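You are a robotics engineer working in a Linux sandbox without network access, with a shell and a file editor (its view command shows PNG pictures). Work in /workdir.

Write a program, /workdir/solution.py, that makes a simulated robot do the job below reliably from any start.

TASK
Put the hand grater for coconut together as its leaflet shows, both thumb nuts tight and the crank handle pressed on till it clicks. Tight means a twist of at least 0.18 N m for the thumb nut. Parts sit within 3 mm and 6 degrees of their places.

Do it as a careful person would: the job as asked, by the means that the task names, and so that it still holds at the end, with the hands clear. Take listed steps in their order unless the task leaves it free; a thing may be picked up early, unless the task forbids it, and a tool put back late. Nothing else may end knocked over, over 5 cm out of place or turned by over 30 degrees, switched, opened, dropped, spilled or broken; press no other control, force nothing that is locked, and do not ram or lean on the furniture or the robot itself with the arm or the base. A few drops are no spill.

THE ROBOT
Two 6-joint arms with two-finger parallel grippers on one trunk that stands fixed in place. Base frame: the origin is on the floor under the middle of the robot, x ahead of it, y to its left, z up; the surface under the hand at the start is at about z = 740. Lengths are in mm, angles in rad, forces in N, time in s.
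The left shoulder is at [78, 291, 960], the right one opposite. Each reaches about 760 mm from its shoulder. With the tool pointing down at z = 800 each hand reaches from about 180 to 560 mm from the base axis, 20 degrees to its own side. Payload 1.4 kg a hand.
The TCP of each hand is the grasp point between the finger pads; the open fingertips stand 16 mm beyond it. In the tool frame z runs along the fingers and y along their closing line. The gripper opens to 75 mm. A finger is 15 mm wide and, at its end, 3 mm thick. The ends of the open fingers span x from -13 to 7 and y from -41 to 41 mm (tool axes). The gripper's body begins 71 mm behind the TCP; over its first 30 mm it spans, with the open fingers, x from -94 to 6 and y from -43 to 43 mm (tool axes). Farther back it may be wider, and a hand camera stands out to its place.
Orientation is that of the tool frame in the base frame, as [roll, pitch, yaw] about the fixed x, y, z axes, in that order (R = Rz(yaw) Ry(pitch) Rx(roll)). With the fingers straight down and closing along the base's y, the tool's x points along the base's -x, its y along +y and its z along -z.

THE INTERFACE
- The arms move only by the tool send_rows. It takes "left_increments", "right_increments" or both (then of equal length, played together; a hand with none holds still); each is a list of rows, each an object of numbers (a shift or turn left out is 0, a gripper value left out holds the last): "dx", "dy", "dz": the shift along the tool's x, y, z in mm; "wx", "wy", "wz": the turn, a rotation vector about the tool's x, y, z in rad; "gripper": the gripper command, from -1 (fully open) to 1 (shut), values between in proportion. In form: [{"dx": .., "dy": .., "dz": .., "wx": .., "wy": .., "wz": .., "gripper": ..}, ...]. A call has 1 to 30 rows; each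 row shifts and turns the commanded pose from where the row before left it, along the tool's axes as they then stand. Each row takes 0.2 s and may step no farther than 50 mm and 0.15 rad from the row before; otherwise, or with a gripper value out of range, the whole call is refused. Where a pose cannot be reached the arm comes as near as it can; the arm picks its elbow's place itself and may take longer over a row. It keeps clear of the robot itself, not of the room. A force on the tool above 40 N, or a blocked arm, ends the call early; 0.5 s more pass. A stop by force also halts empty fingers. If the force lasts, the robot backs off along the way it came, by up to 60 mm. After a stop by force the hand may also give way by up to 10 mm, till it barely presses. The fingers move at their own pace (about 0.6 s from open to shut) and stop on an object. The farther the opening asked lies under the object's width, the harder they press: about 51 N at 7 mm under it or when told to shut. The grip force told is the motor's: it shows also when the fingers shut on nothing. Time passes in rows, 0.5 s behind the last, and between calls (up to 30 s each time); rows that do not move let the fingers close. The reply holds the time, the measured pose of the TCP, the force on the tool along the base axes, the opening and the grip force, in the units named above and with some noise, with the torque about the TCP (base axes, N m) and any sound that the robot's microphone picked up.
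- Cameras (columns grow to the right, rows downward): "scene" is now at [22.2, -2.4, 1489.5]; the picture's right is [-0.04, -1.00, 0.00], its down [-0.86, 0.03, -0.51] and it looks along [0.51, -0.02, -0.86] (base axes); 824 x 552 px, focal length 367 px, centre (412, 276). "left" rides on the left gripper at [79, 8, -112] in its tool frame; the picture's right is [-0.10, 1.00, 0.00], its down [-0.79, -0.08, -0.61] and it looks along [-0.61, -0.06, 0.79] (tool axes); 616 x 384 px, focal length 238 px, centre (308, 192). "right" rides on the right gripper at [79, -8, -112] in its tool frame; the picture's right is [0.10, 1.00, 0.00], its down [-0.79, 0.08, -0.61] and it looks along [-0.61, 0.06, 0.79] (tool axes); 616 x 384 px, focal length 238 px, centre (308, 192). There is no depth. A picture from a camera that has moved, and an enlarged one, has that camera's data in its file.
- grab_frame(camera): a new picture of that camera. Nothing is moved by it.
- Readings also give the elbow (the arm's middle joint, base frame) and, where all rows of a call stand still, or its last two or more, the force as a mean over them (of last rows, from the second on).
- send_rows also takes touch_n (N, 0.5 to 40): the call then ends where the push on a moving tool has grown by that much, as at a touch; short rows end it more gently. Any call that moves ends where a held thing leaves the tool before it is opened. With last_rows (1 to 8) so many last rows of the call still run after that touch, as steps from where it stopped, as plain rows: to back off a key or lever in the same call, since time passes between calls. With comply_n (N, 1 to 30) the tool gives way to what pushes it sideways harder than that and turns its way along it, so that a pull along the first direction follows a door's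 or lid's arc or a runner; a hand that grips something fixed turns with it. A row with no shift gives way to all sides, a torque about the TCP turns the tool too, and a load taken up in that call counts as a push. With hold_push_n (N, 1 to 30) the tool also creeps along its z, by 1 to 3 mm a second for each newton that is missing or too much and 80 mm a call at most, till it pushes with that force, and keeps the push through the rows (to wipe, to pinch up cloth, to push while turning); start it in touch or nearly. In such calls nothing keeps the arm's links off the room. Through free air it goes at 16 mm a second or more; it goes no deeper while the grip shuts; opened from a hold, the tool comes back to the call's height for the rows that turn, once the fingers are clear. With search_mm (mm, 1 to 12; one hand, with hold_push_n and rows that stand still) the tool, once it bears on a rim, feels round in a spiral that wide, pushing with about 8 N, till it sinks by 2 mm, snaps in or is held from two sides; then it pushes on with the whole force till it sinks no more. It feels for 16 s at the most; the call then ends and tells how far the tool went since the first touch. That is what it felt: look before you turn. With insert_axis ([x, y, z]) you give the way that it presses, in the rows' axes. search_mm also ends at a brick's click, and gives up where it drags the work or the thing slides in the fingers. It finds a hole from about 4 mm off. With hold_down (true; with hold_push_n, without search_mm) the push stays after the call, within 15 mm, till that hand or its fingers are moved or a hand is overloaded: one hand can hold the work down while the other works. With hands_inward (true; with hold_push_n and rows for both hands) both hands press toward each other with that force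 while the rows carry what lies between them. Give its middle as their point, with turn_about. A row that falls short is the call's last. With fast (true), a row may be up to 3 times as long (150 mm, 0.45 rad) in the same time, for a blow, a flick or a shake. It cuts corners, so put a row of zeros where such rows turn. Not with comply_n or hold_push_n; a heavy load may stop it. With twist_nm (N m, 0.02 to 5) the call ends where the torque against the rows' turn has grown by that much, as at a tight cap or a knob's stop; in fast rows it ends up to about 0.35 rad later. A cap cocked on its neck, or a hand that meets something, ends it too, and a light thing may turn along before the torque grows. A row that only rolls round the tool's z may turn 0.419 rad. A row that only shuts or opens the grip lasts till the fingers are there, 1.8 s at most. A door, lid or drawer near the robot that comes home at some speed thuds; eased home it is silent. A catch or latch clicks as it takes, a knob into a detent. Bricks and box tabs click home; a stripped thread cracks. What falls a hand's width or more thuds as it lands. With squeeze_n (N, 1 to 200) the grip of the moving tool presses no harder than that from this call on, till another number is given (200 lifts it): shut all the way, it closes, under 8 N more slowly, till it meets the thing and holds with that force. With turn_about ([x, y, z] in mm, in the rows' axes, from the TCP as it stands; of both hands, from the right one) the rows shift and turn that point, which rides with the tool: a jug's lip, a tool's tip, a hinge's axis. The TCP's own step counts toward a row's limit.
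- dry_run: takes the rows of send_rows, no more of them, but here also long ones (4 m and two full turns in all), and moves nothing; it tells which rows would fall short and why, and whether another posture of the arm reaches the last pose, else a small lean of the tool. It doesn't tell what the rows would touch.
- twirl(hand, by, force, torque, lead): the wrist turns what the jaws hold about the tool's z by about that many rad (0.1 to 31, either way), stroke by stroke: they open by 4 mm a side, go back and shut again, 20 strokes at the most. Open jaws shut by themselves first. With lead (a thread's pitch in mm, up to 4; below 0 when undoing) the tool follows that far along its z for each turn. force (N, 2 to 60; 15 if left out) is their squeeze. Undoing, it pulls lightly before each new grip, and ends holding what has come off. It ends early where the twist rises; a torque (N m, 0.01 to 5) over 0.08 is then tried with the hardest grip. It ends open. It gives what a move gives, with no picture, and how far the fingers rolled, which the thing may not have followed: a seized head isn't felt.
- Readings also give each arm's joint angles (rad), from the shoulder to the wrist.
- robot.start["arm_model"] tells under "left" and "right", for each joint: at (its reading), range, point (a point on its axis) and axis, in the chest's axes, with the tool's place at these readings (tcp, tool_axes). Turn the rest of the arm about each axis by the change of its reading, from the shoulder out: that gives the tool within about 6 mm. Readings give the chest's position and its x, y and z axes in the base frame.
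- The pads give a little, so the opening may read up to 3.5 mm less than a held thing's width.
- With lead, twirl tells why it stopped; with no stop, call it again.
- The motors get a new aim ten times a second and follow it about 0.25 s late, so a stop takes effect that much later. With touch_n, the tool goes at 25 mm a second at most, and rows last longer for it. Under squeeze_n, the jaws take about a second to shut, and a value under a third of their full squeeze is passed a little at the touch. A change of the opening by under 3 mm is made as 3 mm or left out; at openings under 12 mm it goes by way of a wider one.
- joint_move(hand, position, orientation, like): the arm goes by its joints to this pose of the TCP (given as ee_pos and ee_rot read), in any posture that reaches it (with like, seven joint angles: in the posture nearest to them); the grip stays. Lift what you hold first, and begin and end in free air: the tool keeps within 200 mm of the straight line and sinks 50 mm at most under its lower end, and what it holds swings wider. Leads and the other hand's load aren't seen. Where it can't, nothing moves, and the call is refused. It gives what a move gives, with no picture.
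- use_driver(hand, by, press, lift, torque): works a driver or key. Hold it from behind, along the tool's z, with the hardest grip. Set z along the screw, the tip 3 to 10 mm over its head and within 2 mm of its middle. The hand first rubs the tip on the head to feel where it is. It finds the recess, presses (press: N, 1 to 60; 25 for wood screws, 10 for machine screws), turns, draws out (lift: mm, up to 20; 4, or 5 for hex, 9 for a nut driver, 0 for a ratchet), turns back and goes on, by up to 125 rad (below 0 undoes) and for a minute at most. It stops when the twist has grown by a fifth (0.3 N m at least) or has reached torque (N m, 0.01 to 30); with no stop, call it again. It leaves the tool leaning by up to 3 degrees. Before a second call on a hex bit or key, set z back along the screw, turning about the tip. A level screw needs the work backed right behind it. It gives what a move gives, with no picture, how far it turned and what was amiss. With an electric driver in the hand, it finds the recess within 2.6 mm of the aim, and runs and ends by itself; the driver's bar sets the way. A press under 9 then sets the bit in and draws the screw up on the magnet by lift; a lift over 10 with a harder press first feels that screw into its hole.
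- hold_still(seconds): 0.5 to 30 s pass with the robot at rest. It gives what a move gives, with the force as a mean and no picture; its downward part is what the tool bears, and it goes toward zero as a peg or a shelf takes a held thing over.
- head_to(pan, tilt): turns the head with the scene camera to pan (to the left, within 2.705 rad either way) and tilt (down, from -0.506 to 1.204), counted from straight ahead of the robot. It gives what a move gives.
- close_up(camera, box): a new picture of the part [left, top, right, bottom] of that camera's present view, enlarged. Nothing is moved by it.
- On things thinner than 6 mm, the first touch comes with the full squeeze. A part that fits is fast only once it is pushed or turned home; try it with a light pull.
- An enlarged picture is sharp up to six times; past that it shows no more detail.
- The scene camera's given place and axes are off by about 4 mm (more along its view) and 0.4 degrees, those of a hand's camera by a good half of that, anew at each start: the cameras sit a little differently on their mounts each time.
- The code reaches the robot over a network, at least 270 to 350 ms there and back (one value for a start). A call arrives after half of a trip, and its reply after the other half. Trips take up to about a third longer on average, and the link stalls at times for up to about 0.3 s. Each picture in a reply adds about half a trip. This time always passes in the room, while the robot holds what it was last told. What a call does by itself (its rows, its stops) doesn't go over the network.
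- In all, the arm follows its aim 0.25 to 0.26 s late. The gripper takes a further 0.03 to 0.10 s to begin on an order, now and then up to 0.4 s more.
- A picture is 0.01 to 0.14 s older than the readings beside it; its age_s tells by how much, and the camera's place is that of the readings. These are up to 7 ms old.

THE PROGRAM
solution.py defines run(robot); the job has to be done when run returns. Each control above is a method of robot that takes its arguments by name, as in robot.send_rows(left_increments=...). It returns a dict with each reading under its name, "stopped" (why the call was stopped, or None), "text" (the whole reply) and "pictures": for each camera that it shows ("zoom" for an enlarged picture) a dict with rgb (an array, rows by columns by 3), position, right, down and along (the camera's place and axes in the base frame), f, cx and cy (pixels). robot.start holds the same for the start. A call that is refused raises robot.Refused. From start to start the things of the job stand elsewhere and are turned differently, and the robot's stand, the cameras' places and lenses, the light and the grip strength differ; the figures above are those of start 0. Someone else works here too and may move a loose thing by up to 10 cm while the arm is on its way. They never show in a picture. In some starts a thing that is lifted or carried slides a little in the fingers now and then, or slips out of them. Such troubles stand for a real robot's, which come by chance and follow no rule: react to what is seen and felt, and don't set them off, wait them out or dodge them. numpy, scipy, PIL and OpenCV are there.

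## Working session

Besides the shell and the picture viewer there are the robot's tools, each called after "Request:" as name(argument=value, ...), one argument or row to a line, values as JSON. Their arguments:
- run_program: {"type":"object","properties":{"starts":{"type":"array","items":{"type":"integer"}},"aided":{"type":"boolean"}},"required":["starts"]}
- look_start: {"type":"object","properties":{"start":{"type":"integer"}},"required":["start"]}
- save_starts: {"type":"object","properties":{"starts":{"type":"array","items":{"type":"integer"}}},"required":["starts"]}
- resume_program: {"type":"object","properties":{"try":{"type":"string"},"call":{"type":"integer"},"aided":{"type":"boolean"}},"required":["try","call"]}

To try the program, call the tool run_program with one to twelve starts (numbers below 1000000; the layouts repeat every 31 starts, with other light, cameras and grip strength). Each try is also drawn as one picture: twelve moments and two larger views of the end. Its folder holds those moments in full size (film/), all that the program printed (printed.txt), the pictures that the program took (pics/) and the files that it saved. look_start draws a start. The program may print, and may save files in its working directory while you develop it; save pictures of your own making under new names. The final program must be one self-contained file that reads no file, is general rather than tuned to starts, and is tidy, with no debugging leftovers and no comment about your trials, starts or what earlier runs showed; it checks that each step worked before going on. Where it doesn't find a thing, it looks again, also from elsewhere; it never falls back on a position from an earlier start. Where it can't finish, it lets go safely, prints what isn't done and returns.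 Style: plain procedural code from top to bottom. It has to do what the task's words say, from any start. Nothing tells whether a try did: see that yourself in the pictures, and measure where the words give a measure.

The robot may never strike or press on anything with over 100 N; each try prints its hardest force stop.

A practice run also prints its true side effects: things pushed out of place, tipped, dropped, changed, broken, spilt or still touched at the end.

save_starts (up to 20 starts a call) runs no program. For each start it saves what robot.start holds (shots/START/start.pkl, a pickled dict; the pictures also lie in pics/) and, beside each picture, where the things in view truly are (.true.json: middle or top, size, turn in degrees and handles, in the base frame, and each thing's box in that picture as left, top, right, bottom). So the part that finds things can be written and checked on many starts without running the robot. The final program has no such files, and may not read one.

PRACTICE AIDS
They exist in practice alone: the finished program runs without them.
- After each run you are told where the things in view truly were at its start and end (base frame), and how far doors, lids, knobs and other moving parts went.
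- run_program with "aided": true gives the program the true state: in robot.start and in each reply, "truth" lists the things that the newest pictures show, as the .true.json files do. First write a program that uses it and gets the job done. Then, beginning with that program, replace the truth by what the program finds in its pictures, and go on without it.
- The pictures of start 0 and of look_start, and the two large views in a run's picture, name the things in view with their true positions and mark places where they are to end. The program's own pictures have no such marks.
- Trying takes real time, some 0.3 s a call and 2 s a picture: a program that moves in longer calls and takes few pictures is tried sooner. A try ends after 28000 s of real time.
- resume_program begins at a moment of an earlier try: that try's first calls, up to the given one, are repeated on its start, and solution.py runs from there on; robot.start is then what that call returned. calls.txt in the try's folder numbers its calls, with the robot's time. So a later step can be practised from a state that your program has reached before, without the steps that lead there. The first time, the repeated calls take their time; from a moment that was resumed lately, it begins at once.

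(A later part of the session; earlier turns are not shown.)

Request:
run_program(
  starts=[0,1,4,12],
  aided=true,
)

```text
start 0: the program ran to its end; ended at 548 s after 312 calls; force stops 1, the hardest at 40 N; side effects: none; picture: runs/033_start0/film.png
truly, at the start (base frame, mm): grater frame middle [530.0, -22.0, 812.0], turned 92.0 degrees; catch pan middle [368.0, 225.0, 758.0], turned -90.0 degrees; bearing block middle [275.0, 215.0, 762.0], turned -5.0 degrees; bearing block middle [325.0, 140.0, 762.0], turned 84.0 degrees; pinned roller middle [394.0, 20.0, 763.0], turned -180.0 degrees; feed hopper middle [523.0, 172.0, 765.0], turned -88.0 degrees; wooden pusher middle [318.0, -29.0, 781.0], turned 83.0 degrees; crank handle middle [378.0, -194.0, 753.0], turned 6.0 degrees; thumb nut middle [497.0, -184.0, 754.0], turned -178.0 degrees; thumb nut middle [604.0, -231.0, 754.0], turned -161.0 degrees; flour box middle [363.0, -460.0, 760.0], turned 0.0 degrees; coconut milk brick middle [343.0, -370.0, 758.0], turned 2.0 degrees; brown carton left bottom flap middle [343.0, -615.0, 749.0], turned to 0.0 degrees (shut 90.0, open 0.0); pandan paste box middle [438.0, -365.0, 757.0], turned -87.0 degrees; brown carton front bottom flap middle [339.0, -650.0, 742.0], turned to 0.0 degrees (shut 90.0, open 0.0); brown carton left wall middle [433.0, -615.0, 749.0], turned to 2.0 degrees (shut 90.0, open 0.0)
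truly, at the end (base frame, mm): grater frame middle [530.0, -22.0, 812.0], turned 92.0 degrees; catch pan middle [531.0, -22.0, 776.0], turned 92.0 degrees; bearing block middle [528.0, 39.0, 844.0], turned 92.0 degrees; pinned roller middle [531.0, -38.0, 840.0], turned -178.0 degrees; feed hopper middle [531.0, -22.0, 893.0], turned -88.0 degrees; wooden pusher middle [318.0, -29.0, 781.0], turned 83.0 degrees; crank handle middle [378.0, -194.0, 753.0], turned 6.0 degrees; thumb nut middle [505.0, -225.0, 753.0], turned 135.0 degrees; thumb nut middle [604.0, -231.0, 754.0], turned -161.0 degrees; flour box middle [363.0, -460.0, 760.0], turned 0.0 degrees; coconut milk brick middle [343.0, -370.0, 758.0], turned 2.0 degrees; brown carton left bottom flap middle [343.0, -615.0, 749.0], turned to 0.0 degrees (shut 90.0, open 0.0); brown carton front bottom flap middle [339.0, -650.0, 742.0], turned to 0.0 degrees (shut 90.0, open 0.0); pandan paste box middle [438.0, -365.0, 757.0], turned -87.0 degrees; brown carton left wall middle [433.0, -615.0, 749.0], turned to 2.0 degrees (shut 90.0, open 0.0); brown carton middle [433.0, -650.0, 742.0], turned -90.0 degrees
truly, parts that move: brown carton left bottom flap turns from 90 (shut) to 0 (open) degrees: 0 at the start, 0 to 0 on the way, 0 at the end; brown carton front bottom flap turns from 90 (shut) to 0 (open) degrees: 0 at the start, 0 to 0 on the way, 0 at the end; brown carton left wall turns from 90 (shut) to 0 (open) degrees: 2 at the start, 2 to 2 on the way, 2 at the end
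pan: the left camera does not find the pan
hopper: the left arm stopped: stopped in row 3 (left hand): the force on the tool passed its limit at 40 N (the readings are from after the stop); the commanded pose is now the measured one
nut 1: the right camera does not find the nut 1
nut 1: no free way for the right hand
nut 1: no free way for the right hand
nut 1: no free way for the right hand
nut 1: no free way for the right hand
nut 1: no free way for the right hand
the nut 1 could not be fitted
Not done: nut 1, nut 2, crank, pusher

start 1: the program ran to its end; ended at 589 s after 308 calls; force stops 0; side effects: none; picture: runs/033_start1/film.png
truly, at the start (base frame, mm): grater frame middle [503.0, 27.0, 812.0], turned -85.0 degrees; catch pan middle [311.0, 216.0, 758.0], turned -175.0 degrees; bearing block middle [276.0, 115.0, 762.0], turned -96.0 degrees; bearing block middle [257.0, -60.0, 762.0], turned 148.0 degrees; pinned roller middle [352.0, 36.0, 763.0], turned -177.0 degrees; feed hopper middle [521.0, 226.0, 765.0], turned 176.0 degrees; wooden pusher middle [522.0, -227.0, 781.0], turned 175.0 degrees; crank handle middle [274.0, -188.0, 753.0], turned 9.0 degrees; thumb nut middle [494.0, -138.0, 754.0], turned 133.0 degrees; thumb nut middle [389.0, -240.0, 754.0], turned -125.0 degrees; flour box middle [313.0, -460.0, 760.0], turned 0.0 degrees; coconut milk brick middle [293.0, -370.0, 758.0], turned 2.0 degrees; brown carton left bottom flap middle [293.0, -615.0, 749.0], turned to 0.0 degrees (shut 90.0, open 0.0); pandan paste box middle [388.0, -365.0, 757.0], turned -87.0 degrees; brown carton front bottom flap middle [289.0, -650.0, 742.0], turned to 0.0 degrees (shut 90.0, open 0.0); brown carton left wall middle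 [383.0, -615.0, 749.0], turned to 2.0 degrees (shut 90.0, open 0.0)
truly, at the end (base frame, mm): grater frame middle [503.0, 27.0, 812.0], turned -85.0 degrees; catch pan middle [504.0, 27.0, 776.0], turned 95.0 degrees; bearing block middle [498.0, 87.0, 844.0], turned -85.0 degrees; pinned roller middle [505.0, 10.0, 840.0], turned -175.0 degrees; feed hopper middle [503.0, 27.0, 893.0], turned 96.0 degrees; wooden pusher middle [522.0, -227.0, 781.0], turned 175.0 degrees; crank handle middle [274.0, -188.0, 753.0], turned 9.0 degrees; thumb nut middle [494.0, -138.0, 754.0], turned 133.0 degrees; thumb nut middle [389.0, -240.0, 754.0], turned -125.0 degrees; flour box middle [313.0, -460.0, 760.0], turned 0.0 degrees; coconut milk brick middle [293.0, -370.0, 758.0], turned 2.0 degrees; brown carton left bottom flap middle [293.0, -615.0, 749.0], turned to 0.0 degrees (shut 90.0, open 0.0); brown carton front bottom flap middle [289.0, -650.0, 742.0], turned to 0.0 degrees (shut 90.0, open 0.0); pandan paste box middle [388.0, -365.0, 757.0], turned -87.0 degrees; brown carton left wall middle [383.0, -615.0, 749.0], turned to 2.0 degrees (shut 90.0, open 0.0); brown carton middle [383.0, -650.0, 742.0], turned -90.0 degrees
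truly, parts that move: brown carton left bottom flap turns from 90 (shut) to 0 (open) degrees: 0 at the start, 0 to 0 on the way, 0 at the end; brown carton front bottom flap turns from 90 (shut) to 0 (open) degrees: 0 at the start, 0 to 0 on the way, 0 at the end; brown carton left wall turns from 90 (shut) to 0 (open) degrees: 2 at the start, 2 to 2 on the way, 2 at the end
roller: the left arm stopped: stopped in row 3 (left hand): the held thing left the tool; the commanded pose is now the measured one
nut 1: the right camera does not find the nut 1
nut 1: the right camera does not find the nut 1
nut 1: the right camera does not find the nut 1
nut 1: the right camera does not find the nut 1
nut 1: the right camera does not find the nut 1
nut 1: the right camera does not find the nut 1
the nut 1 could not be fitted
Not done: nut 1, nut 2, crank, pusher

start 4: the program ran to its end; ended at 600 s after 355 calls; force stops 0; side effects: none; picture: runs/033_start4/film.png
truly, at the start (base frame, mm): grater frame middle [551.0, -235.0, 812.0], turned -90.0 degrees; catch pan middle [345.0, -13.0, 758.0], turned 84.0 degrees; bearing block middle [302.0, -106.0, 762.0], turned 96.0 degrees; bearing block middle [350.0, -297.0, 762.0], turned -176.0 degrees; pinned roller middle [415.0, -227.0, 763.0], turned -176.0 degrees; feed hopper middle [538.0, -32.0, 765.0], turned -172.0 degrees; wooden pusher middle [463.0, -446.0, 781.0], turned -94.0 degrees; crank handle middle [366.0, -415.0, 753.0], turned -1.0 degrees; thumb nut middle [325.0, -168.0, 754.0], turned 88.0 degrees; thumb nut middle [334.0, -519.0, 754.0], turned 137.0 degrees; coconut milk brick middle [343.0, -620.0, 758.0], turned 2.0 degrees; pandan paste box middle [438.0, -615.0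, 757.0], turned -87.0 degrees; shipping label middle [553.0, -610.0, 815.0], turned -90.0 degrees; flour box middle [363.0, -710.0, 760.0], turned 0.0 degrees
truly, at the end (base frame, mm): grater frame middle [551.0, -235.0, 812.0], turned -90.0 degrees; catch pan middle [550.0, -236.0, 776.0], turned 88.0 degrees; bearing block middle [551.0, -295.0, 844.0], turned 90.0 degrees; bearing block middle [550.0, -176.0, 844.0], turned 90.0 degrees; pinned roller middle [550.0, -251.0, 840.0], turned -180.0 degrees; feed hopper middle [550.0, -235.0, 893.0], turned 90.0 degrees; wooden pusher middle [463.0, -446.0, 781.0], turned -94.0 degrees; crank handle middle [366.0, -415.0, 753.0], turned -1.0 degrees; thumb nut middle [325.0, -168.0, 754.0], turned 88.0 degrees; thumb nut middle [334.0, -519.0, 754.0], turned 137.0 degrees; coconut milk brick middle [343.0, -620.0, 758.0], turned 2.0 degrees; pandan paste box middle [438.0, -615.0, 757.0], turned -87.0 degrees; flour box middle [363.0, -710.0, 760.0], turned 0.0 degrees; shipping label middle [553.0, -610.0, 815.0], turned -90.0 degrees
pan: the right arm stopped: stopped in row 8 (right hand): the held thing left the tool; the commanded pose is now the measured one
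hopper: the right camera does not find the hopper
nut 1: the right camera does not find the nut 1
nut 1: the right camera does not find the nut 1
nut 1: the right camera does not find the nut 1
nut 1: the right camera does not find the nut 1
nut 1: the right camera does not find the nut 1
nut 1: the right camera does not find the nut 1
the nut 1 could not be fitted
Not done: nut 1, nut 2, crank, pusher

start 12: the program ran to its end; ended at 358 s after 221 calls; force stops 0; side effects: grater pan is still touched; picture: runs/033_start12/film.png
truly, at the start (base frame, mm): grater frame middle [573.0, 410.0, 812.0], turned -90.0 degrees; catch pan middle [399.0, 627.0, 758.0], turned -90.0 degrees; bearing block middle [356.0, 414.0, 762.0], turned -144.0 degrees; bearing block middle [337.0, 301.0, 762.0], turned -93.0 degrees; pinned roller middle [429.0, 447.0, 763.0], turned 180.0 degrees; feed hopper middle [575.0, 621.0, 765.0], turned -92.0 degrees; wooden pusher middle [504.0, 143.0, 781.0], turned -153.0 degrees; crank handle middle [393.0, 217.0, 753.0], turned -8.0 degrees; thumb nut middle [631.0, 238.0, 754.0], turned -72.0 degrees; thumb nut middle [474.0, 259.0, 754.0], turned -92.0 degrees; brown carton front bottom flap middle [389.0, -250.0, 742.0], turned to 0.0 degrees (shut 90.0, open 0.0); brown carton left bottom flap middle [393.0, -215.0, 749.0], turned to 0.0 degrees (shut 90.0, open 0.0); brown carton back bottom flap middle [389.0, -420.0, 752.0], turned to 0.0 degrees (shut 90.0, open 0.0); brown carton left wall middle [483.0, -215.0, 749.0], turned to 2.0 degrees (shut 90.0, open 0.0); brown carton back wall middle [483.0, -420.0, 752.0], turned to 178.0 degrees (shut 90.0, open 0.0); brown carton front top flap middle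 [577.0, -250.0, 742.0], turned to 0.0 degrees (shut 90.0, open 0.0)
truly, at the end (base frame, mm): grater frame middle [573.0, 410.0, 812.0], turned -90.0 degrees; catch pan middle [190.0, 47.0, 1006.0], turned 130.0 degrees; bearing block middle [356.0, 414.0, 762.0], turned -144.0 degrees; bearing block middle [337.0, 301.0, 762.0], turned -93.0 degrees; pinned roller middle [429.0, 447.0, 763.0], turned 180.0 degrees; feed hopper middle [575.0, 621.0, 765.0], turned -92.0 degrees; wooden pusher middle [504.0, 143.0, 781.0], turned -153.0 degrees; crank handle middle [393.0, 217.0, 753.0], turned -8.0 degrees; thumb nut middle [631.0, 238.0, 754.0], turned -72.0 degrees; thumb nut middle [474.0, 259.0, 754.0], turned -92.0 degrees; coconut milk brick middle [393.0, 30.0, 758.0], turned 2.0 degrees; brown carton back bottom flap middle [389.0, -420.0, 752.0], turned to 0.0 degrees (shut 90.0, open 0.0); flour box middle [413.0, -60.0, 760.0], turned 0.0 degrees; pandan paste box middle [488.0, 35.0, 757.0], turned -87.0 degrees; brown carton back wall middle [483.0, -420.0, 752.0], turned to 178.0 degrees (shut 90.0, open 0.0); brown carton front bottom flap middle [389.0, -250.0, 742.0], turned to 0.0 degrees (shut 90.0, open 0.0)
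truly, parts that move: brown carton front bottom flap turns from 90 (shut) to 0 (open) degrees: 0 at the start, 0 to 0 on the way, 0 at the end; brown carton left bottom flap turns from 90 (shut) to 0 (open) degrees: 0 at the start, 0 to 0 on the way, 0 at the end; brown carton back bottom flap turns from 90 (shut) to 0 (open) degrees: 0 at the start, 0 to 0 on the way, 0 at the end; brown carton left wall turns from 90 (shut) to 0 (open) degrees: 2 at the start, 2 to 2 on the way, 2 at the end; brown carton back wall turns from 90 (shut) to 0 (open) degrees: 178 at the start, 178 to 178 on the way, 178 at the end; brown carton front top flap turns from 90 (shut) to 0 (open) degrees: 0 at the start, 0 to 0 on the way, 0 at the end; brown carton left top flap turns from 90 (shut) to 0 (open) degrees: 0 at the start, 0 to 0 on the way, 0 at the end; brown carton back top flap turns from 90 (shut) to 0 (open) degrees: 0 at the start, 0 to 0 on the way, 0 at the end
pan: the left camera does not find the pan
pan: the left camera does not find the pan
pan: the pan cannot be found
in fit_pan
    if now.parts['pan'].on != 'frame':
       ~~~~~~~~~^^^^^^^
KeyError: 'pan'
```

```bash
cd /workdir; wc -l src/*.py; ls runs | tail -8; cat dev/d.sh
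```

```text
   27 src/m0_head.py
  133 src/m1_geometry.py
   75 src/m2_parts.py
  204 src/m3_arms.py
  179 src/m4_vision.py
  243 src/m5_motion.py
  183 src/m6_plan.py
  281 src/m6a_find.py
  182 src/m7_handle.py
  298 src/m8_steps.py
   99 src/m9_run.py
 1904 total
031_start5
031_start7
031_start8
032_start0
033_start0
033_start1
033_start12
033_start4
#!/bin/bash
# usage: d.sh RUN [from-call] [max lines] [keep-pattern] : compact debug log (default: only say() lines and failed looks)
r=${1%%.*}; s=${1#*.}; [ "$s" = "$1" ] && s="*"; f=$(ls -d runs/$(printf %03d $r)_start$s | head -1)/dbg.txt
sed -E "s/ (left|right) joints allow.*//; s/send_rows \{'(left|right)_increments': ([0-9]+)/rows \1 \2/; s/ +/ /g; s/\[ /[/g; s/ \]/]/g" $f | awk -F'[][|]' -v n=${2:-0} '($2=="" || $2+0>=n || $0 !~ /^\[/)' | grep -E "${4:-.}" | { if [ -z "$4" ]; then grep -vE "\] (rows .*g [0-9.-]+ ?$|hold_still \{[^}]*\} ?$|look .*ok=True)"; else cat; fi; } | cut -c1-220 | head -${3:-50}
```

```bash
cd /workdir; cat src/m0_head.py src/m1_geometry.py src/m2_parts.py src/m3_arms.py
```

```text
"""Puts the hand grater for coconut together in the order of its leaflet.

The hand cameras find the parts and measure them against models of their edges. Each measure also
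corrects a model of how the soft arms' true poses differ from their readings. Lengths are in mm.
"""
from functools import lru_cache
from types import SimpleNamespace as Bag

import cv2
import numpy as np
from numpy.linalg import inv, norm
from scipy.spatial.transform import Rotation

TABLE = 740.
HANDS = ('left', 'right')
PAINTS = ('red', 'brass', 'black', 'steel', 'wood')
UP = np.array([0., 0., 1.])
DEG = np.pi / 180

# What is known while the program runs; run() fills it.
now = Bag()


class Trouble(Exception):
    """A move did not go as meant."""


# ---------------------------------------------------------------- geometry

def rot(w):
    return cv2.Rodrigues(np.asarray(w, float))[0]


def rotvec(R):
    return Rotation.from_matrix(R).as_rotvec()


def unit(v):
    return v / np.maximum(np.linalg.norm(v, axis=-1, keepdims=True), 1e-12)


def pose(p=(0, 0, 0), w=(0, 0, 0)):
    """A 4x4 pose from a shift and a rotation vector."""
    T = np.eye(4)
    T[:3, :3], T[:3, 3] = rot(w), p
    return T


def twist(x):
    return pose(x[:3], x[3:])


def untwist(T):
    return np.r_[T[:3, 3], rotvec(T[:3, :3])]


def apply(T, P):
    """Points P under a pose, or under a stack of poses."""
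    P = np.asarray(P, float)
    if P.ndim == 1:
        return T[..., :3, :3] @ P + T[..., :3, 3]
    return P @ np.swapaxes(T[..., :3, :3], -1, -2) + T[..., None, :3, 3]


def shifted(T, d):
    """A pose, or a stack of poses, shifted along the outer axes."""
    T = T.copy()
    T[..., :3, 3] += d
    return T


def axes(x, y, z, p):
    T = np.eye(4)
    T[:3] = np.c_[x, y, z, p]
    return T


def gap(A, B):
    """Distance and angle between two poses."""
    d = untwist(inv(A) @ B)
    return norm(d[:3]), norm(d[3:])


def loft(rings, paint='steel', bevel=0., crease=.6):
    """A convex solid through rings of corners: its face planes, and its edges with their two faces."""
    rings = np.asarray(rings, float)
    corners, after = rings.reshape(-1, 3), np.roll(rings, -1, 1)
    middle = corners.mean(0)
    sides = unit(np.cross(after[1:] - rings[:-1], rings[1:] - after[:-1]))
    sides *= np.sign(np.sum(sides * (rings[:-1] + after[1:] - 2 * middle), -1))[..., None]
    caps = [unit(np.cross(ring, np.roll(ring, -1, 0)).sum(0)) for ring in (rings[0], rings[-1])]
    caps = [n * np.sign(n @ (ring.mean(0) - middle)) for n, ring in zip(caps, (rings[0], rings[-1]))]
    faces = np.concatenate([np.tile(caps[0], rings[:1, :, :1].shape), sides, np.tile(caps[1], rings[:1, :, :1].shape)])
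    a, b, n1, n2 = [np.concatenate(pair).reshape(-1, 3) for pair in (
        (rings, rings[:-1]), (after, rings[1:]), (faces[:-1], np.roll(sides, 1, 1)), (faces[1:], sides))]
    normals = np.concatenate([sides.reshape(-1, 3), caps])
    return Bag(a=a, b=b, n1=n1, n2=n2, sharp=np.sum(n1 * n2, 1) < np.cos(crease), normals=normals,
               offsets=(corners @ normals.T).max(0), corners=corners, middle=middle,
               radius=norm(corners - middle, axis=1).max(), paint=paint, bevel=bevel)


def prism(outline, low, high, axis=2, **look):
    return loft([np.insert(np.asarray(outline, float), axis, h, axis=1) for h in (low, high)], **look)


def box(x0, x1, y0, y1, z0, z1, **look):
    return prism([(x0, y0), (x1, y0), (x1, y1), (x0, y1)], z0, z1, **look)


def lathe(profile, at=(0, 0), axis=2, sides=24, **look):
    """A round solid from (height, radius) pairs."""
    t = np.arange(sides) * 2 * np.pi / sides
    return loft([np.insert(np.c_[np.cos(t), np.sin(t)] * r + at, axis, h, axis=1) for h, r in profile], **look)


def clearance(solids, P, far=40.):
    """About how far each point lies outside the solids (below 0 inside), up to far."""
    d = np.full(len(P), far)
    for s in solids:
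        near = np.flatnonzero(np.sum((P - s.middle) ** 2, 1) < (s.radius + far) ** 2)
        if len(near):
            d[near] = np.minimum(d[near], (P[near] @ s.normals.T - s.offsets).max(1))
    return d


def hidden(solids, P, eye, margin):
    """Which of the sight lines from P to eye pass through a solid that is grown by margin."""
    hit = np.zeros(len(P), bool)
    rays = unit(P - eye)
    for s in solids:
        to = s.middle - eye
        near = np.flatnonzero(~hit & (to @ to - (rays @ to) ** 2 < (s.radius + 2 * abs(margin)) ** 2))
        if len(near):
            a, b = P[near] @ s.normals.T - s.offsets - margin, s.normals @ eye - s.offsets - margin
            t = a / np.where(np.abs(a - b) < 1e-9, 1e-9, a - b)
            enter = np.where(a > 0, np.where(b <= 0, t, 9), 0).max(1)
            hit[near] = enter < np.where((a <= 0) & (b > 0), t, 1).min(1)
    return hit


def shape(solids, step=1.5):
    """A body made of solids: points along its true edges, without the seams between the solids."""
    columns = []
    for s in solids:
        length = norm(s.b - s.a, axis=1)
        count = np.maximum(1, np.round(length / step)).astype(int)
        e = np.repeat(np.arange(len(count)), count)
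        along = (np.concatenate([np.arange(k) for k in count]) + .5) / count[e]
        columns.append((s.a[e] + along[:, None] * (s.b - s.a)[e], unit(s.b - s.a)[e], s.n1[e], s.n2[e], s.sharp[e],
                        (length / count)[e], np.full(len(e), s.bevel), np.full(len(e), PAINTS.index(s.paint))))
    p, t, n1, n2, sharp, length, bevel, paint = [np.concatenate(c) for c in zip(*columns)]
    hollow, left, right = [clearance(solids, p + .2 * unit(d), 1.) < 0 for d in (n1 + n2, n1 - n2, n2 - n1)]
    k = np.where(hollow, (left != right) & sharp, ~left & ~right)
    corners = np.concatenate([s.corners for s in solids])
    dots = np.concatenate([corners, p[k]])
    return Bag(solids=solids, corners=corners, dots=dots[np.unique(np.round(dots / 6), axis=0, return_index=True)[1]],
               p=p[k], t=t[k], n1=n1[k], n2=n2[k], sharp=sharp[k], length=length[k], bevel=(bevel * ~hollow)[k],
               hollow=hollow[k], paint=paint[k])


# ---------------------------------------------------------------- the parts

def frame_solids():
    """x runs along the roller."""
    solids = [box(-100, 100, -80, 80, 0, 18, paint='red', bevel=3.)]
    for s in (1, -1):
        solids.append(box(s * 52, s * 68, -68, 68, 18, 82, paint='red', bevel=.7))
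        for t in (1, -1):
            pillar = [(t * 14.5, 82), (t * 68, 82), (t * 68, 128), (t * 17.5, 128), (t * 14.5, 125)]
            solids.append(prism(pillar, s * 52, s * 68, axis=0, paint='red', bevel=.7))
        solids.append(lathe([(128, 3), (143, 3), (144, 2)], at=(s * 60, s * 55), sides=12))
        solids.append(box(-30, 30, s * 67.5, s * 73, 18, 22.3, paint='red', bevel=.8))
    return solids


def pan_solids():
    def rounded(x, y, r):
        t = np.linspace(0, np.pi / 2, 5)
        return np.concatenate([np.c_[np.cos(t + k * np.pi / 2), np.sin(t + k * np.pi / 2)] * r + (a * (x - r), b * (y - r))
                               for k, (a, b) in enumerate([(1, 1), (-1, 1), (-1, -1), (1, -1)])])
    outer, inner = rounded(48, 65, 9.5), rounded(45.4, 62.4, 6.9)
    return [prism(rounded(45.8, 62.8, 7.3), 0, 2.6)] + [prism([outer[k - 1], outer[k], inner[k], inner[k - 1]], 1.6, 36, bevel=.15)
                                     for k in range(len(outer))]


def block_solids():
    look = dict(paint='brass', bevel=.3)
    solids = [box(-8.7, 8.7, -6.5, 6.5, 0, 12, **look)]
    for t in (1, -1):
        solids.append(prism([(t * 6.5, 0), (t * 14, 0), (t * 14, 44), (t * 9.5, 44), (t * 6.5, 40)], -8.7, 8.7, axis=0, **look))
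        solids += [box(s * 8.7, s * 11.5, t * 10, t * 20, 0, 44, **look) for s in (1, -1)]
    return solids


def roller_solids():
    """x runs from the drum's middle to the long end."""
    return [lathe([(a, r), (b, r)], axis=0, sides=sides, bevel=.4) for a, b, r, sides in (
        (-44.5, 44.5, 23, 36), (-47, -44.5, 11, 24), (44.5, 47, 11, 24), (-76, -47, 6, 20), (47, 106, 6, 20))]


def hopper_solids():
    solids = [box(-70, 70, -68, -25.5, 0, 2.5, bevel=.2), box(-70, 70, 25.5, 68, 0, 2.5, bevel=.2)]
    for s in (1, -1):
        solids += [box(s * 30.5, s * 70, -25.5, 25.5, 0, 2.5, bevel=.2), box(-33, 33, s * 25.5, s * 28, 2.5, 50, bevel=.3),
                   box(s * 30.5, s * 33, -25.5, 25.5, 2.5, 50, bevel=.3), lathe([(2.4, 4), (2.7, 4)], at=(s * 60, s * 55), sides=12)]
    return solids


def nut_solids():
    return [lathe([(0, 7.8), (14, 7.8)], paint='black', bevel=.5), lathe([(14, 13.4), (28, 13.4)], paint='black', bevel=.7)]


def crank_solids():
    """x runs from the bore's mouth outward; the arm hangs along -z."""
    return [lathe([(0, 13.1), (25, 13.1)], axis=0, paint='black', bevel=.7),
            box(18.4, 25, -6.8, 6.8, -65, -11.3, paint='black', bevel=.7),
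            lathe([(25, 7), (29, 10.2), (65, 10.2), (69, 7)], at=(0, -55), axis=0, paint='wood', crease=1.2)]


def pusher_solids():
    knob = [(63, 9), (64, 12), (66, 14.2), (69, 15), (76, 15), (79, 14.2), (81, 12), (82, 9)]
    return [box(-27.5, 27.5, -24, 24, 0, 46, paint='wood', bevel=1.5), box(-34, 34, -29, 29, 46, 52, paint='wood', bevel=1.5),
            lathe([(52, 9), (63, 9)], paint='wood', sides=16), lathe(knob, paint='wood')]


SHAPES = {kind: shape(solids()) for kind, solids in dict(
    frame=frame_solids, pan=pan_solids, block=block_solids, roller=roller_solids, hopper=hopper_solids,
    nut=nut_solids, crank=crank_solids, pusher=pusher_solids).items()}
NAMES = ('frame', 'pan', 'block 1', 'block 2', 'roller', 'hopper', 'nut 1', 'nut 2', 'crank', 'pusher')


def kind_of(name):
    return name.split()[0]


# ---------------------------------------------------------------- the arms

ARM_BASE = {'left': pose((60, 300, 960)), 'right': pose((60, -300, 960))}
UPPER_ARM, FOREARM, WRIST, CROOK = 264., 252.3, 73.8, .2402
TCP = np.array([44., 0., 166.6])
JOINT_LOW = np.array([-2.58, -1.536, CROOK, -1.536, -1.536, -2.059])
JOINT_HIGH = np.array([2.58, 2.059, 3.054, 1.536, 1.536, 2.059])
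STIFFNESS = np.array([80., 80., 80., 10., 10., 10.]) * 1000


def chain(q):
    """The tool's pose over the arm's base."""
    return (pose(w=(0, 0, q[0])) @ pose((20, 0, 0), (0, q[1], 0)) @ pose((0, 0, UPPER_ARM), (0, q[2] - CROOK, 0))
            @ pose((0, 0, FOREARM), (0, q[3] + CROOK, 0)) @ pose((0, 0, WRIST), (q[4], 0, 0))
            @ pose(w=(0, 0, q[5])) @ pose(TCP))


def joints(T):
    """The joint angles for a tool pose, or a stack of them, over the arm's base. Out of reach, the elbow overstretches."""
    W, x, z = apply(T, -TCP), T[..., :3, 0], T[..., :3, 2]
    turn = np.arctan2(W[..., 1], W[..., 0])
    c, s = np.cos(turn), np.sin(turn)
    lean = np.arctan2(z[..., 0] * c + z[..., 1] * s, z[..., 2]) % (2 * np.pi)
    r, h = np.hypot(W[..., 0], W[..., 1]) - 20 - WRIST * np.sin(lean), W[..., 2] - WRIST * np.cos(lean)
    k = (r * r + h * h - UPPER_ARM ** 2 - FOREARM ** 2) / (2 * UPPER_ARM * FOREARM)
    bend = np.arccos(np.clip(k, -1, 1))
    shoulder = np.arctan2(r, h) - np.arctan2(FOREARM * np.sin(bend), UPPER_ARM + FOREARM * np.cos(bend))
    ex = np.stack([np.cos(lean) * c, np.cos(lean) * s, -np.sin(lean)], -1)
    return np.stack([turn, shoulder, bend + CROOK - np.sqrt(2 * np.maximum(k - 1, 0)), lean - shoulder - bend - CROOK,
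                     np.arcsin(np.clip(z[..., 0] * s - z[..., 1] * c, -1, 1)),
                     np.arctan2(np.sum(x * np.cross(z, ex), -1), np.sum(x * ex, -1))], -1)


def wind_up(T, push):
    """How far the joints give when the tool, at a pose or a stack of poses over the arm's base, pushes with a force."""
    slopes = np.stack([joints(T @ twist(d)) - joints(T) for d in np.eye(6) * 1e-6], -2) / 1e-6
    force = np.einsum('...ji,...j->...i', T[..., :3, :3], push)
    return np.einsum('...ij,...j->...i', np.linalg.pinv(slopes)[..., :3], force) / STIFFNESS


def finger_solids(opening):
    solids = [box(-97, 12, -46, 46, -90, -61)]
    for s in (1, -1):
        rings = [[(x, s * (opening / 2 + y), z) for x, y in ((6, 0), (6, thick), (back, thick), (back, 0))]
                 for z, back, thick in ((16, -8, 3), (0, -19, 5), (-15, -33, 9), (-33, -50, 17), (-53, -94, 24), (-63, -94, 24))]
        solids += [loft(pair) for pair in zip(rings, rings[1:])]
    return solids


@lru_cache(None)
def gripper_shape(opening):
    """The fingers, the motor, and the camera on its rod."""
    return shape(finger_solids(opening) + [box(-98, -8, -34, 34, -215, -90), box(-8, 66, -17, 17, -134, -106),
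                                           box(66, 109, -29, 29, -139, -96)], step=6.)


# ---------------------------------------------------------------- what is known, as one Kalman filter
#
# For each hand: steady errors of its joints, passing errors of its joints, a shift of its base and a shift
# of its camera. For each part: a shift from its noted pose, which is told on the table, the frame or a hand.

SLOT = {name: slice(a, a + n) for name, a, n in
        [(hand, 24 * i, 24) for i, hand in enumerate(HANDS)] + [(name, 48 + 6 * i, 6) for i, name in enumerate(NAMES)]}
PASSING = np.array([.25, .3, .3, .4, .45, .6]) * DEG


def read_pose(reply, hand):
    return pose(reply[hand + '_ee_pos'], Rotation.from_euler('xyz', reply[hand + '_ee_rot']).as_rotvec())


def camera_pose(picture):
    u, _, v = np.linalg.svd(np.c_[picture['right'], picture['down'], picture['along']])
    return axes(*(u @ v).T, picture['position'])


def begin(robot):
    start = robot.start
    now.robot, now.reply, now.heard = robot, start, ''
    now.parts, now.unsure, now.lost, now.grip, now.way_back, now.failed = {}, {}, set(), {}, {}, []
    now.ground = np.full(CELLS, TABLE)
    now.x = np.zeros(SLOT[NAMES[-1]].stop)
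    now.P = np.zeros((len(now.x), len(now.x)))
    now.read = {hand: read_pose(start, hand) for hand in HANDS}
    now.mount = {hand: inv(now.read[hand]) @ camera_pose(start['pictures'][hand]) for hand in HANDS}
    now.lens = {hand: Bag(f=p['f'], centre=np.array([p['cx'], p['cy']])) for hand, p in start['pictures'].items()}
    now.seen_at = {hand: read_joints(hand) for hand in HANDS}
    now.order, now.sag = dict(now.seen_at), {hand: Bag(by=np.zeros(6), at=np.zeros(6)) for hand in HANDS}
    for hand in HANDS:
        now.P[SLOT[hand], SLOT[hand]] = np.diag(np.r_[[2.5 * DEG] * 6, PASSING, [25] * 3, [DEG] * 3, [2] * 3, [.3 * DEG] * 3] ** 2)
        H = slope(lambda: tool(hand), [hand])
        absorb(H, np.diag([1 / 12 ** 2] * 3 + [0] * 3), np.zeros(6))


def read_joints(hand):
    return joints(inv(ARM_BASE[hand]) @ now.read[hand])


def arm_errors(hand):
    k = now.x[SLOT[hand]]
    return ARM_BASE[hand] @ twist(k[12:18]), k[:6] + k[6:12]


def tool(hand):
    """Where the tool truly is."""
    base, errors = arm_errors(hand)
    return base @ chain(read_joints(hand) + errors)


def mount(hand):
    return now.mount[hand] @ twist(now.x[SLOT[hand]][18:])


def camera(hand):
    return tool(hand) @ mount(hand)


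def joint_room(hand, T, push=None):
    """How far the joints stay from their limits (rad) at a true tool pose, or at each of a stack of them."""
    base, errors = arm_errors(hand)
    true = joints(inv(base) @ T) + (0 if push is None else wind_up(inv(base) @ T, push))
    room = np.minimum(true - errors - JOINT_LOW, JOINT_HIGH - true + errors)
    room[..., 2] = np.minimum(room[..., 2], true[..., 2] - CROOK) / 2 - .1
    return room.min(-1)


def where(name):
    """The pose of a part, a tool or the table."""
    if name == 'table':
        return np.eye(4)
    return tool(name) if name in HANDS else where(now.parts[name].on) @ relative(name)


def relative(name):
    return now.parts[name].pose @ twist(now.x[SLOT[name]])


def spread(mm, rad):
    """The doubt in a pose, as a covariance, from its spread along and about the axes."""
    return np.diag(np.r_[np.broadcast_to(mm, 3), np.broadcast_to(rad, 3)] ** 2)


def seen_from(T, doubt):
    """A doubt in the axes of the pose T."""
    back = inv(T)
    change = np.kron(np.eye(2), back[:3, :3])
    change[:3, 3:] = np.cross(back[:3, 3], back[:3, :3].T).T
    return change @ doubt @ change.T


def flat_spread(T, mm, rad):
    """The doubt in the pose T of a thing that may have slid and turned on a level face."""
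    return seen_from(shifted(T, -T[:3, 3]), spread((mm, mm, .15), (.002, .002, rad)))


def grip_spread(T, mm, rad):
    """The doubt in the pose T, in a tool's axes, of a thing that may have slid and turned between the pads."""
    return seen_from(T, spread((mm, .1 + mm / 8, mm), (rad / 4, rad, rad / 4)))


def note(name, on, T, doubt):
    """Note a part anew at the pose T on its carrier, with that much doubt in its own axes."""
    now.parts[name] = Bag(on=on, pose=T, shape=SHAPES[kind_of(name)])
    k = SLOT[name]
    now.x[k] = now.P[k] = now.P[:, k] = 0
    now.P[k, k] = doubt


def doubt_more(name, doubt):
    now.P[SLOT[name], SLOT[name]] += doubt


def slope(pose_now, names):
    """How a pose changes, in its own axes, with the filter's numbers for these hands and parts."""
    H, back = np.zeros((6, len(now.x))), inv(pose_now())
    for name in set(names) & set(SLOT):
        for i in range(SLOT[name].start, SLOT[name].stop):
            now.x[i] += 1e-6
            D = back @ pose_now() / 1e-6
            now.x[i] -= 1e-6
            H[:, i] = D[0, 3], D[1, 3], D[2, 3], D[2, 1], D[0, 2], D[1, 0]
    return H


def absorb(H, weight, pull):
    """Take in a measure of a pose, given by its information matrix and vector."""
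    gain = now.P @ H.T @ inv(np.eye(6) + weight @ H @ now.P @ H.T)
    now.x += gain @ pull
    now.P -= gain @ weight @ H @ now.P
    now.P = (now.P + now.P.T) / 2


def fade(hand):
    """The passing errors of the joints change as the arm moves."""
    q = read_joints(hand)
    moved = norm(q - now.seen_at[hand])
    keep = np.exp(-moved / 1.2 - .1 * min(1, moved / .03))
    k = slice(SLOT[hand].start + 6, SLOT[hand].start + 12)
    now.x[k] *= keep
    now.P[k] *= keep
    now.P[:, k] *= keep
    now.P[k, k] += np.diag(PASSING ** 2) * (1 - keep ** 2)
    now.seen_at[hand] = q
```

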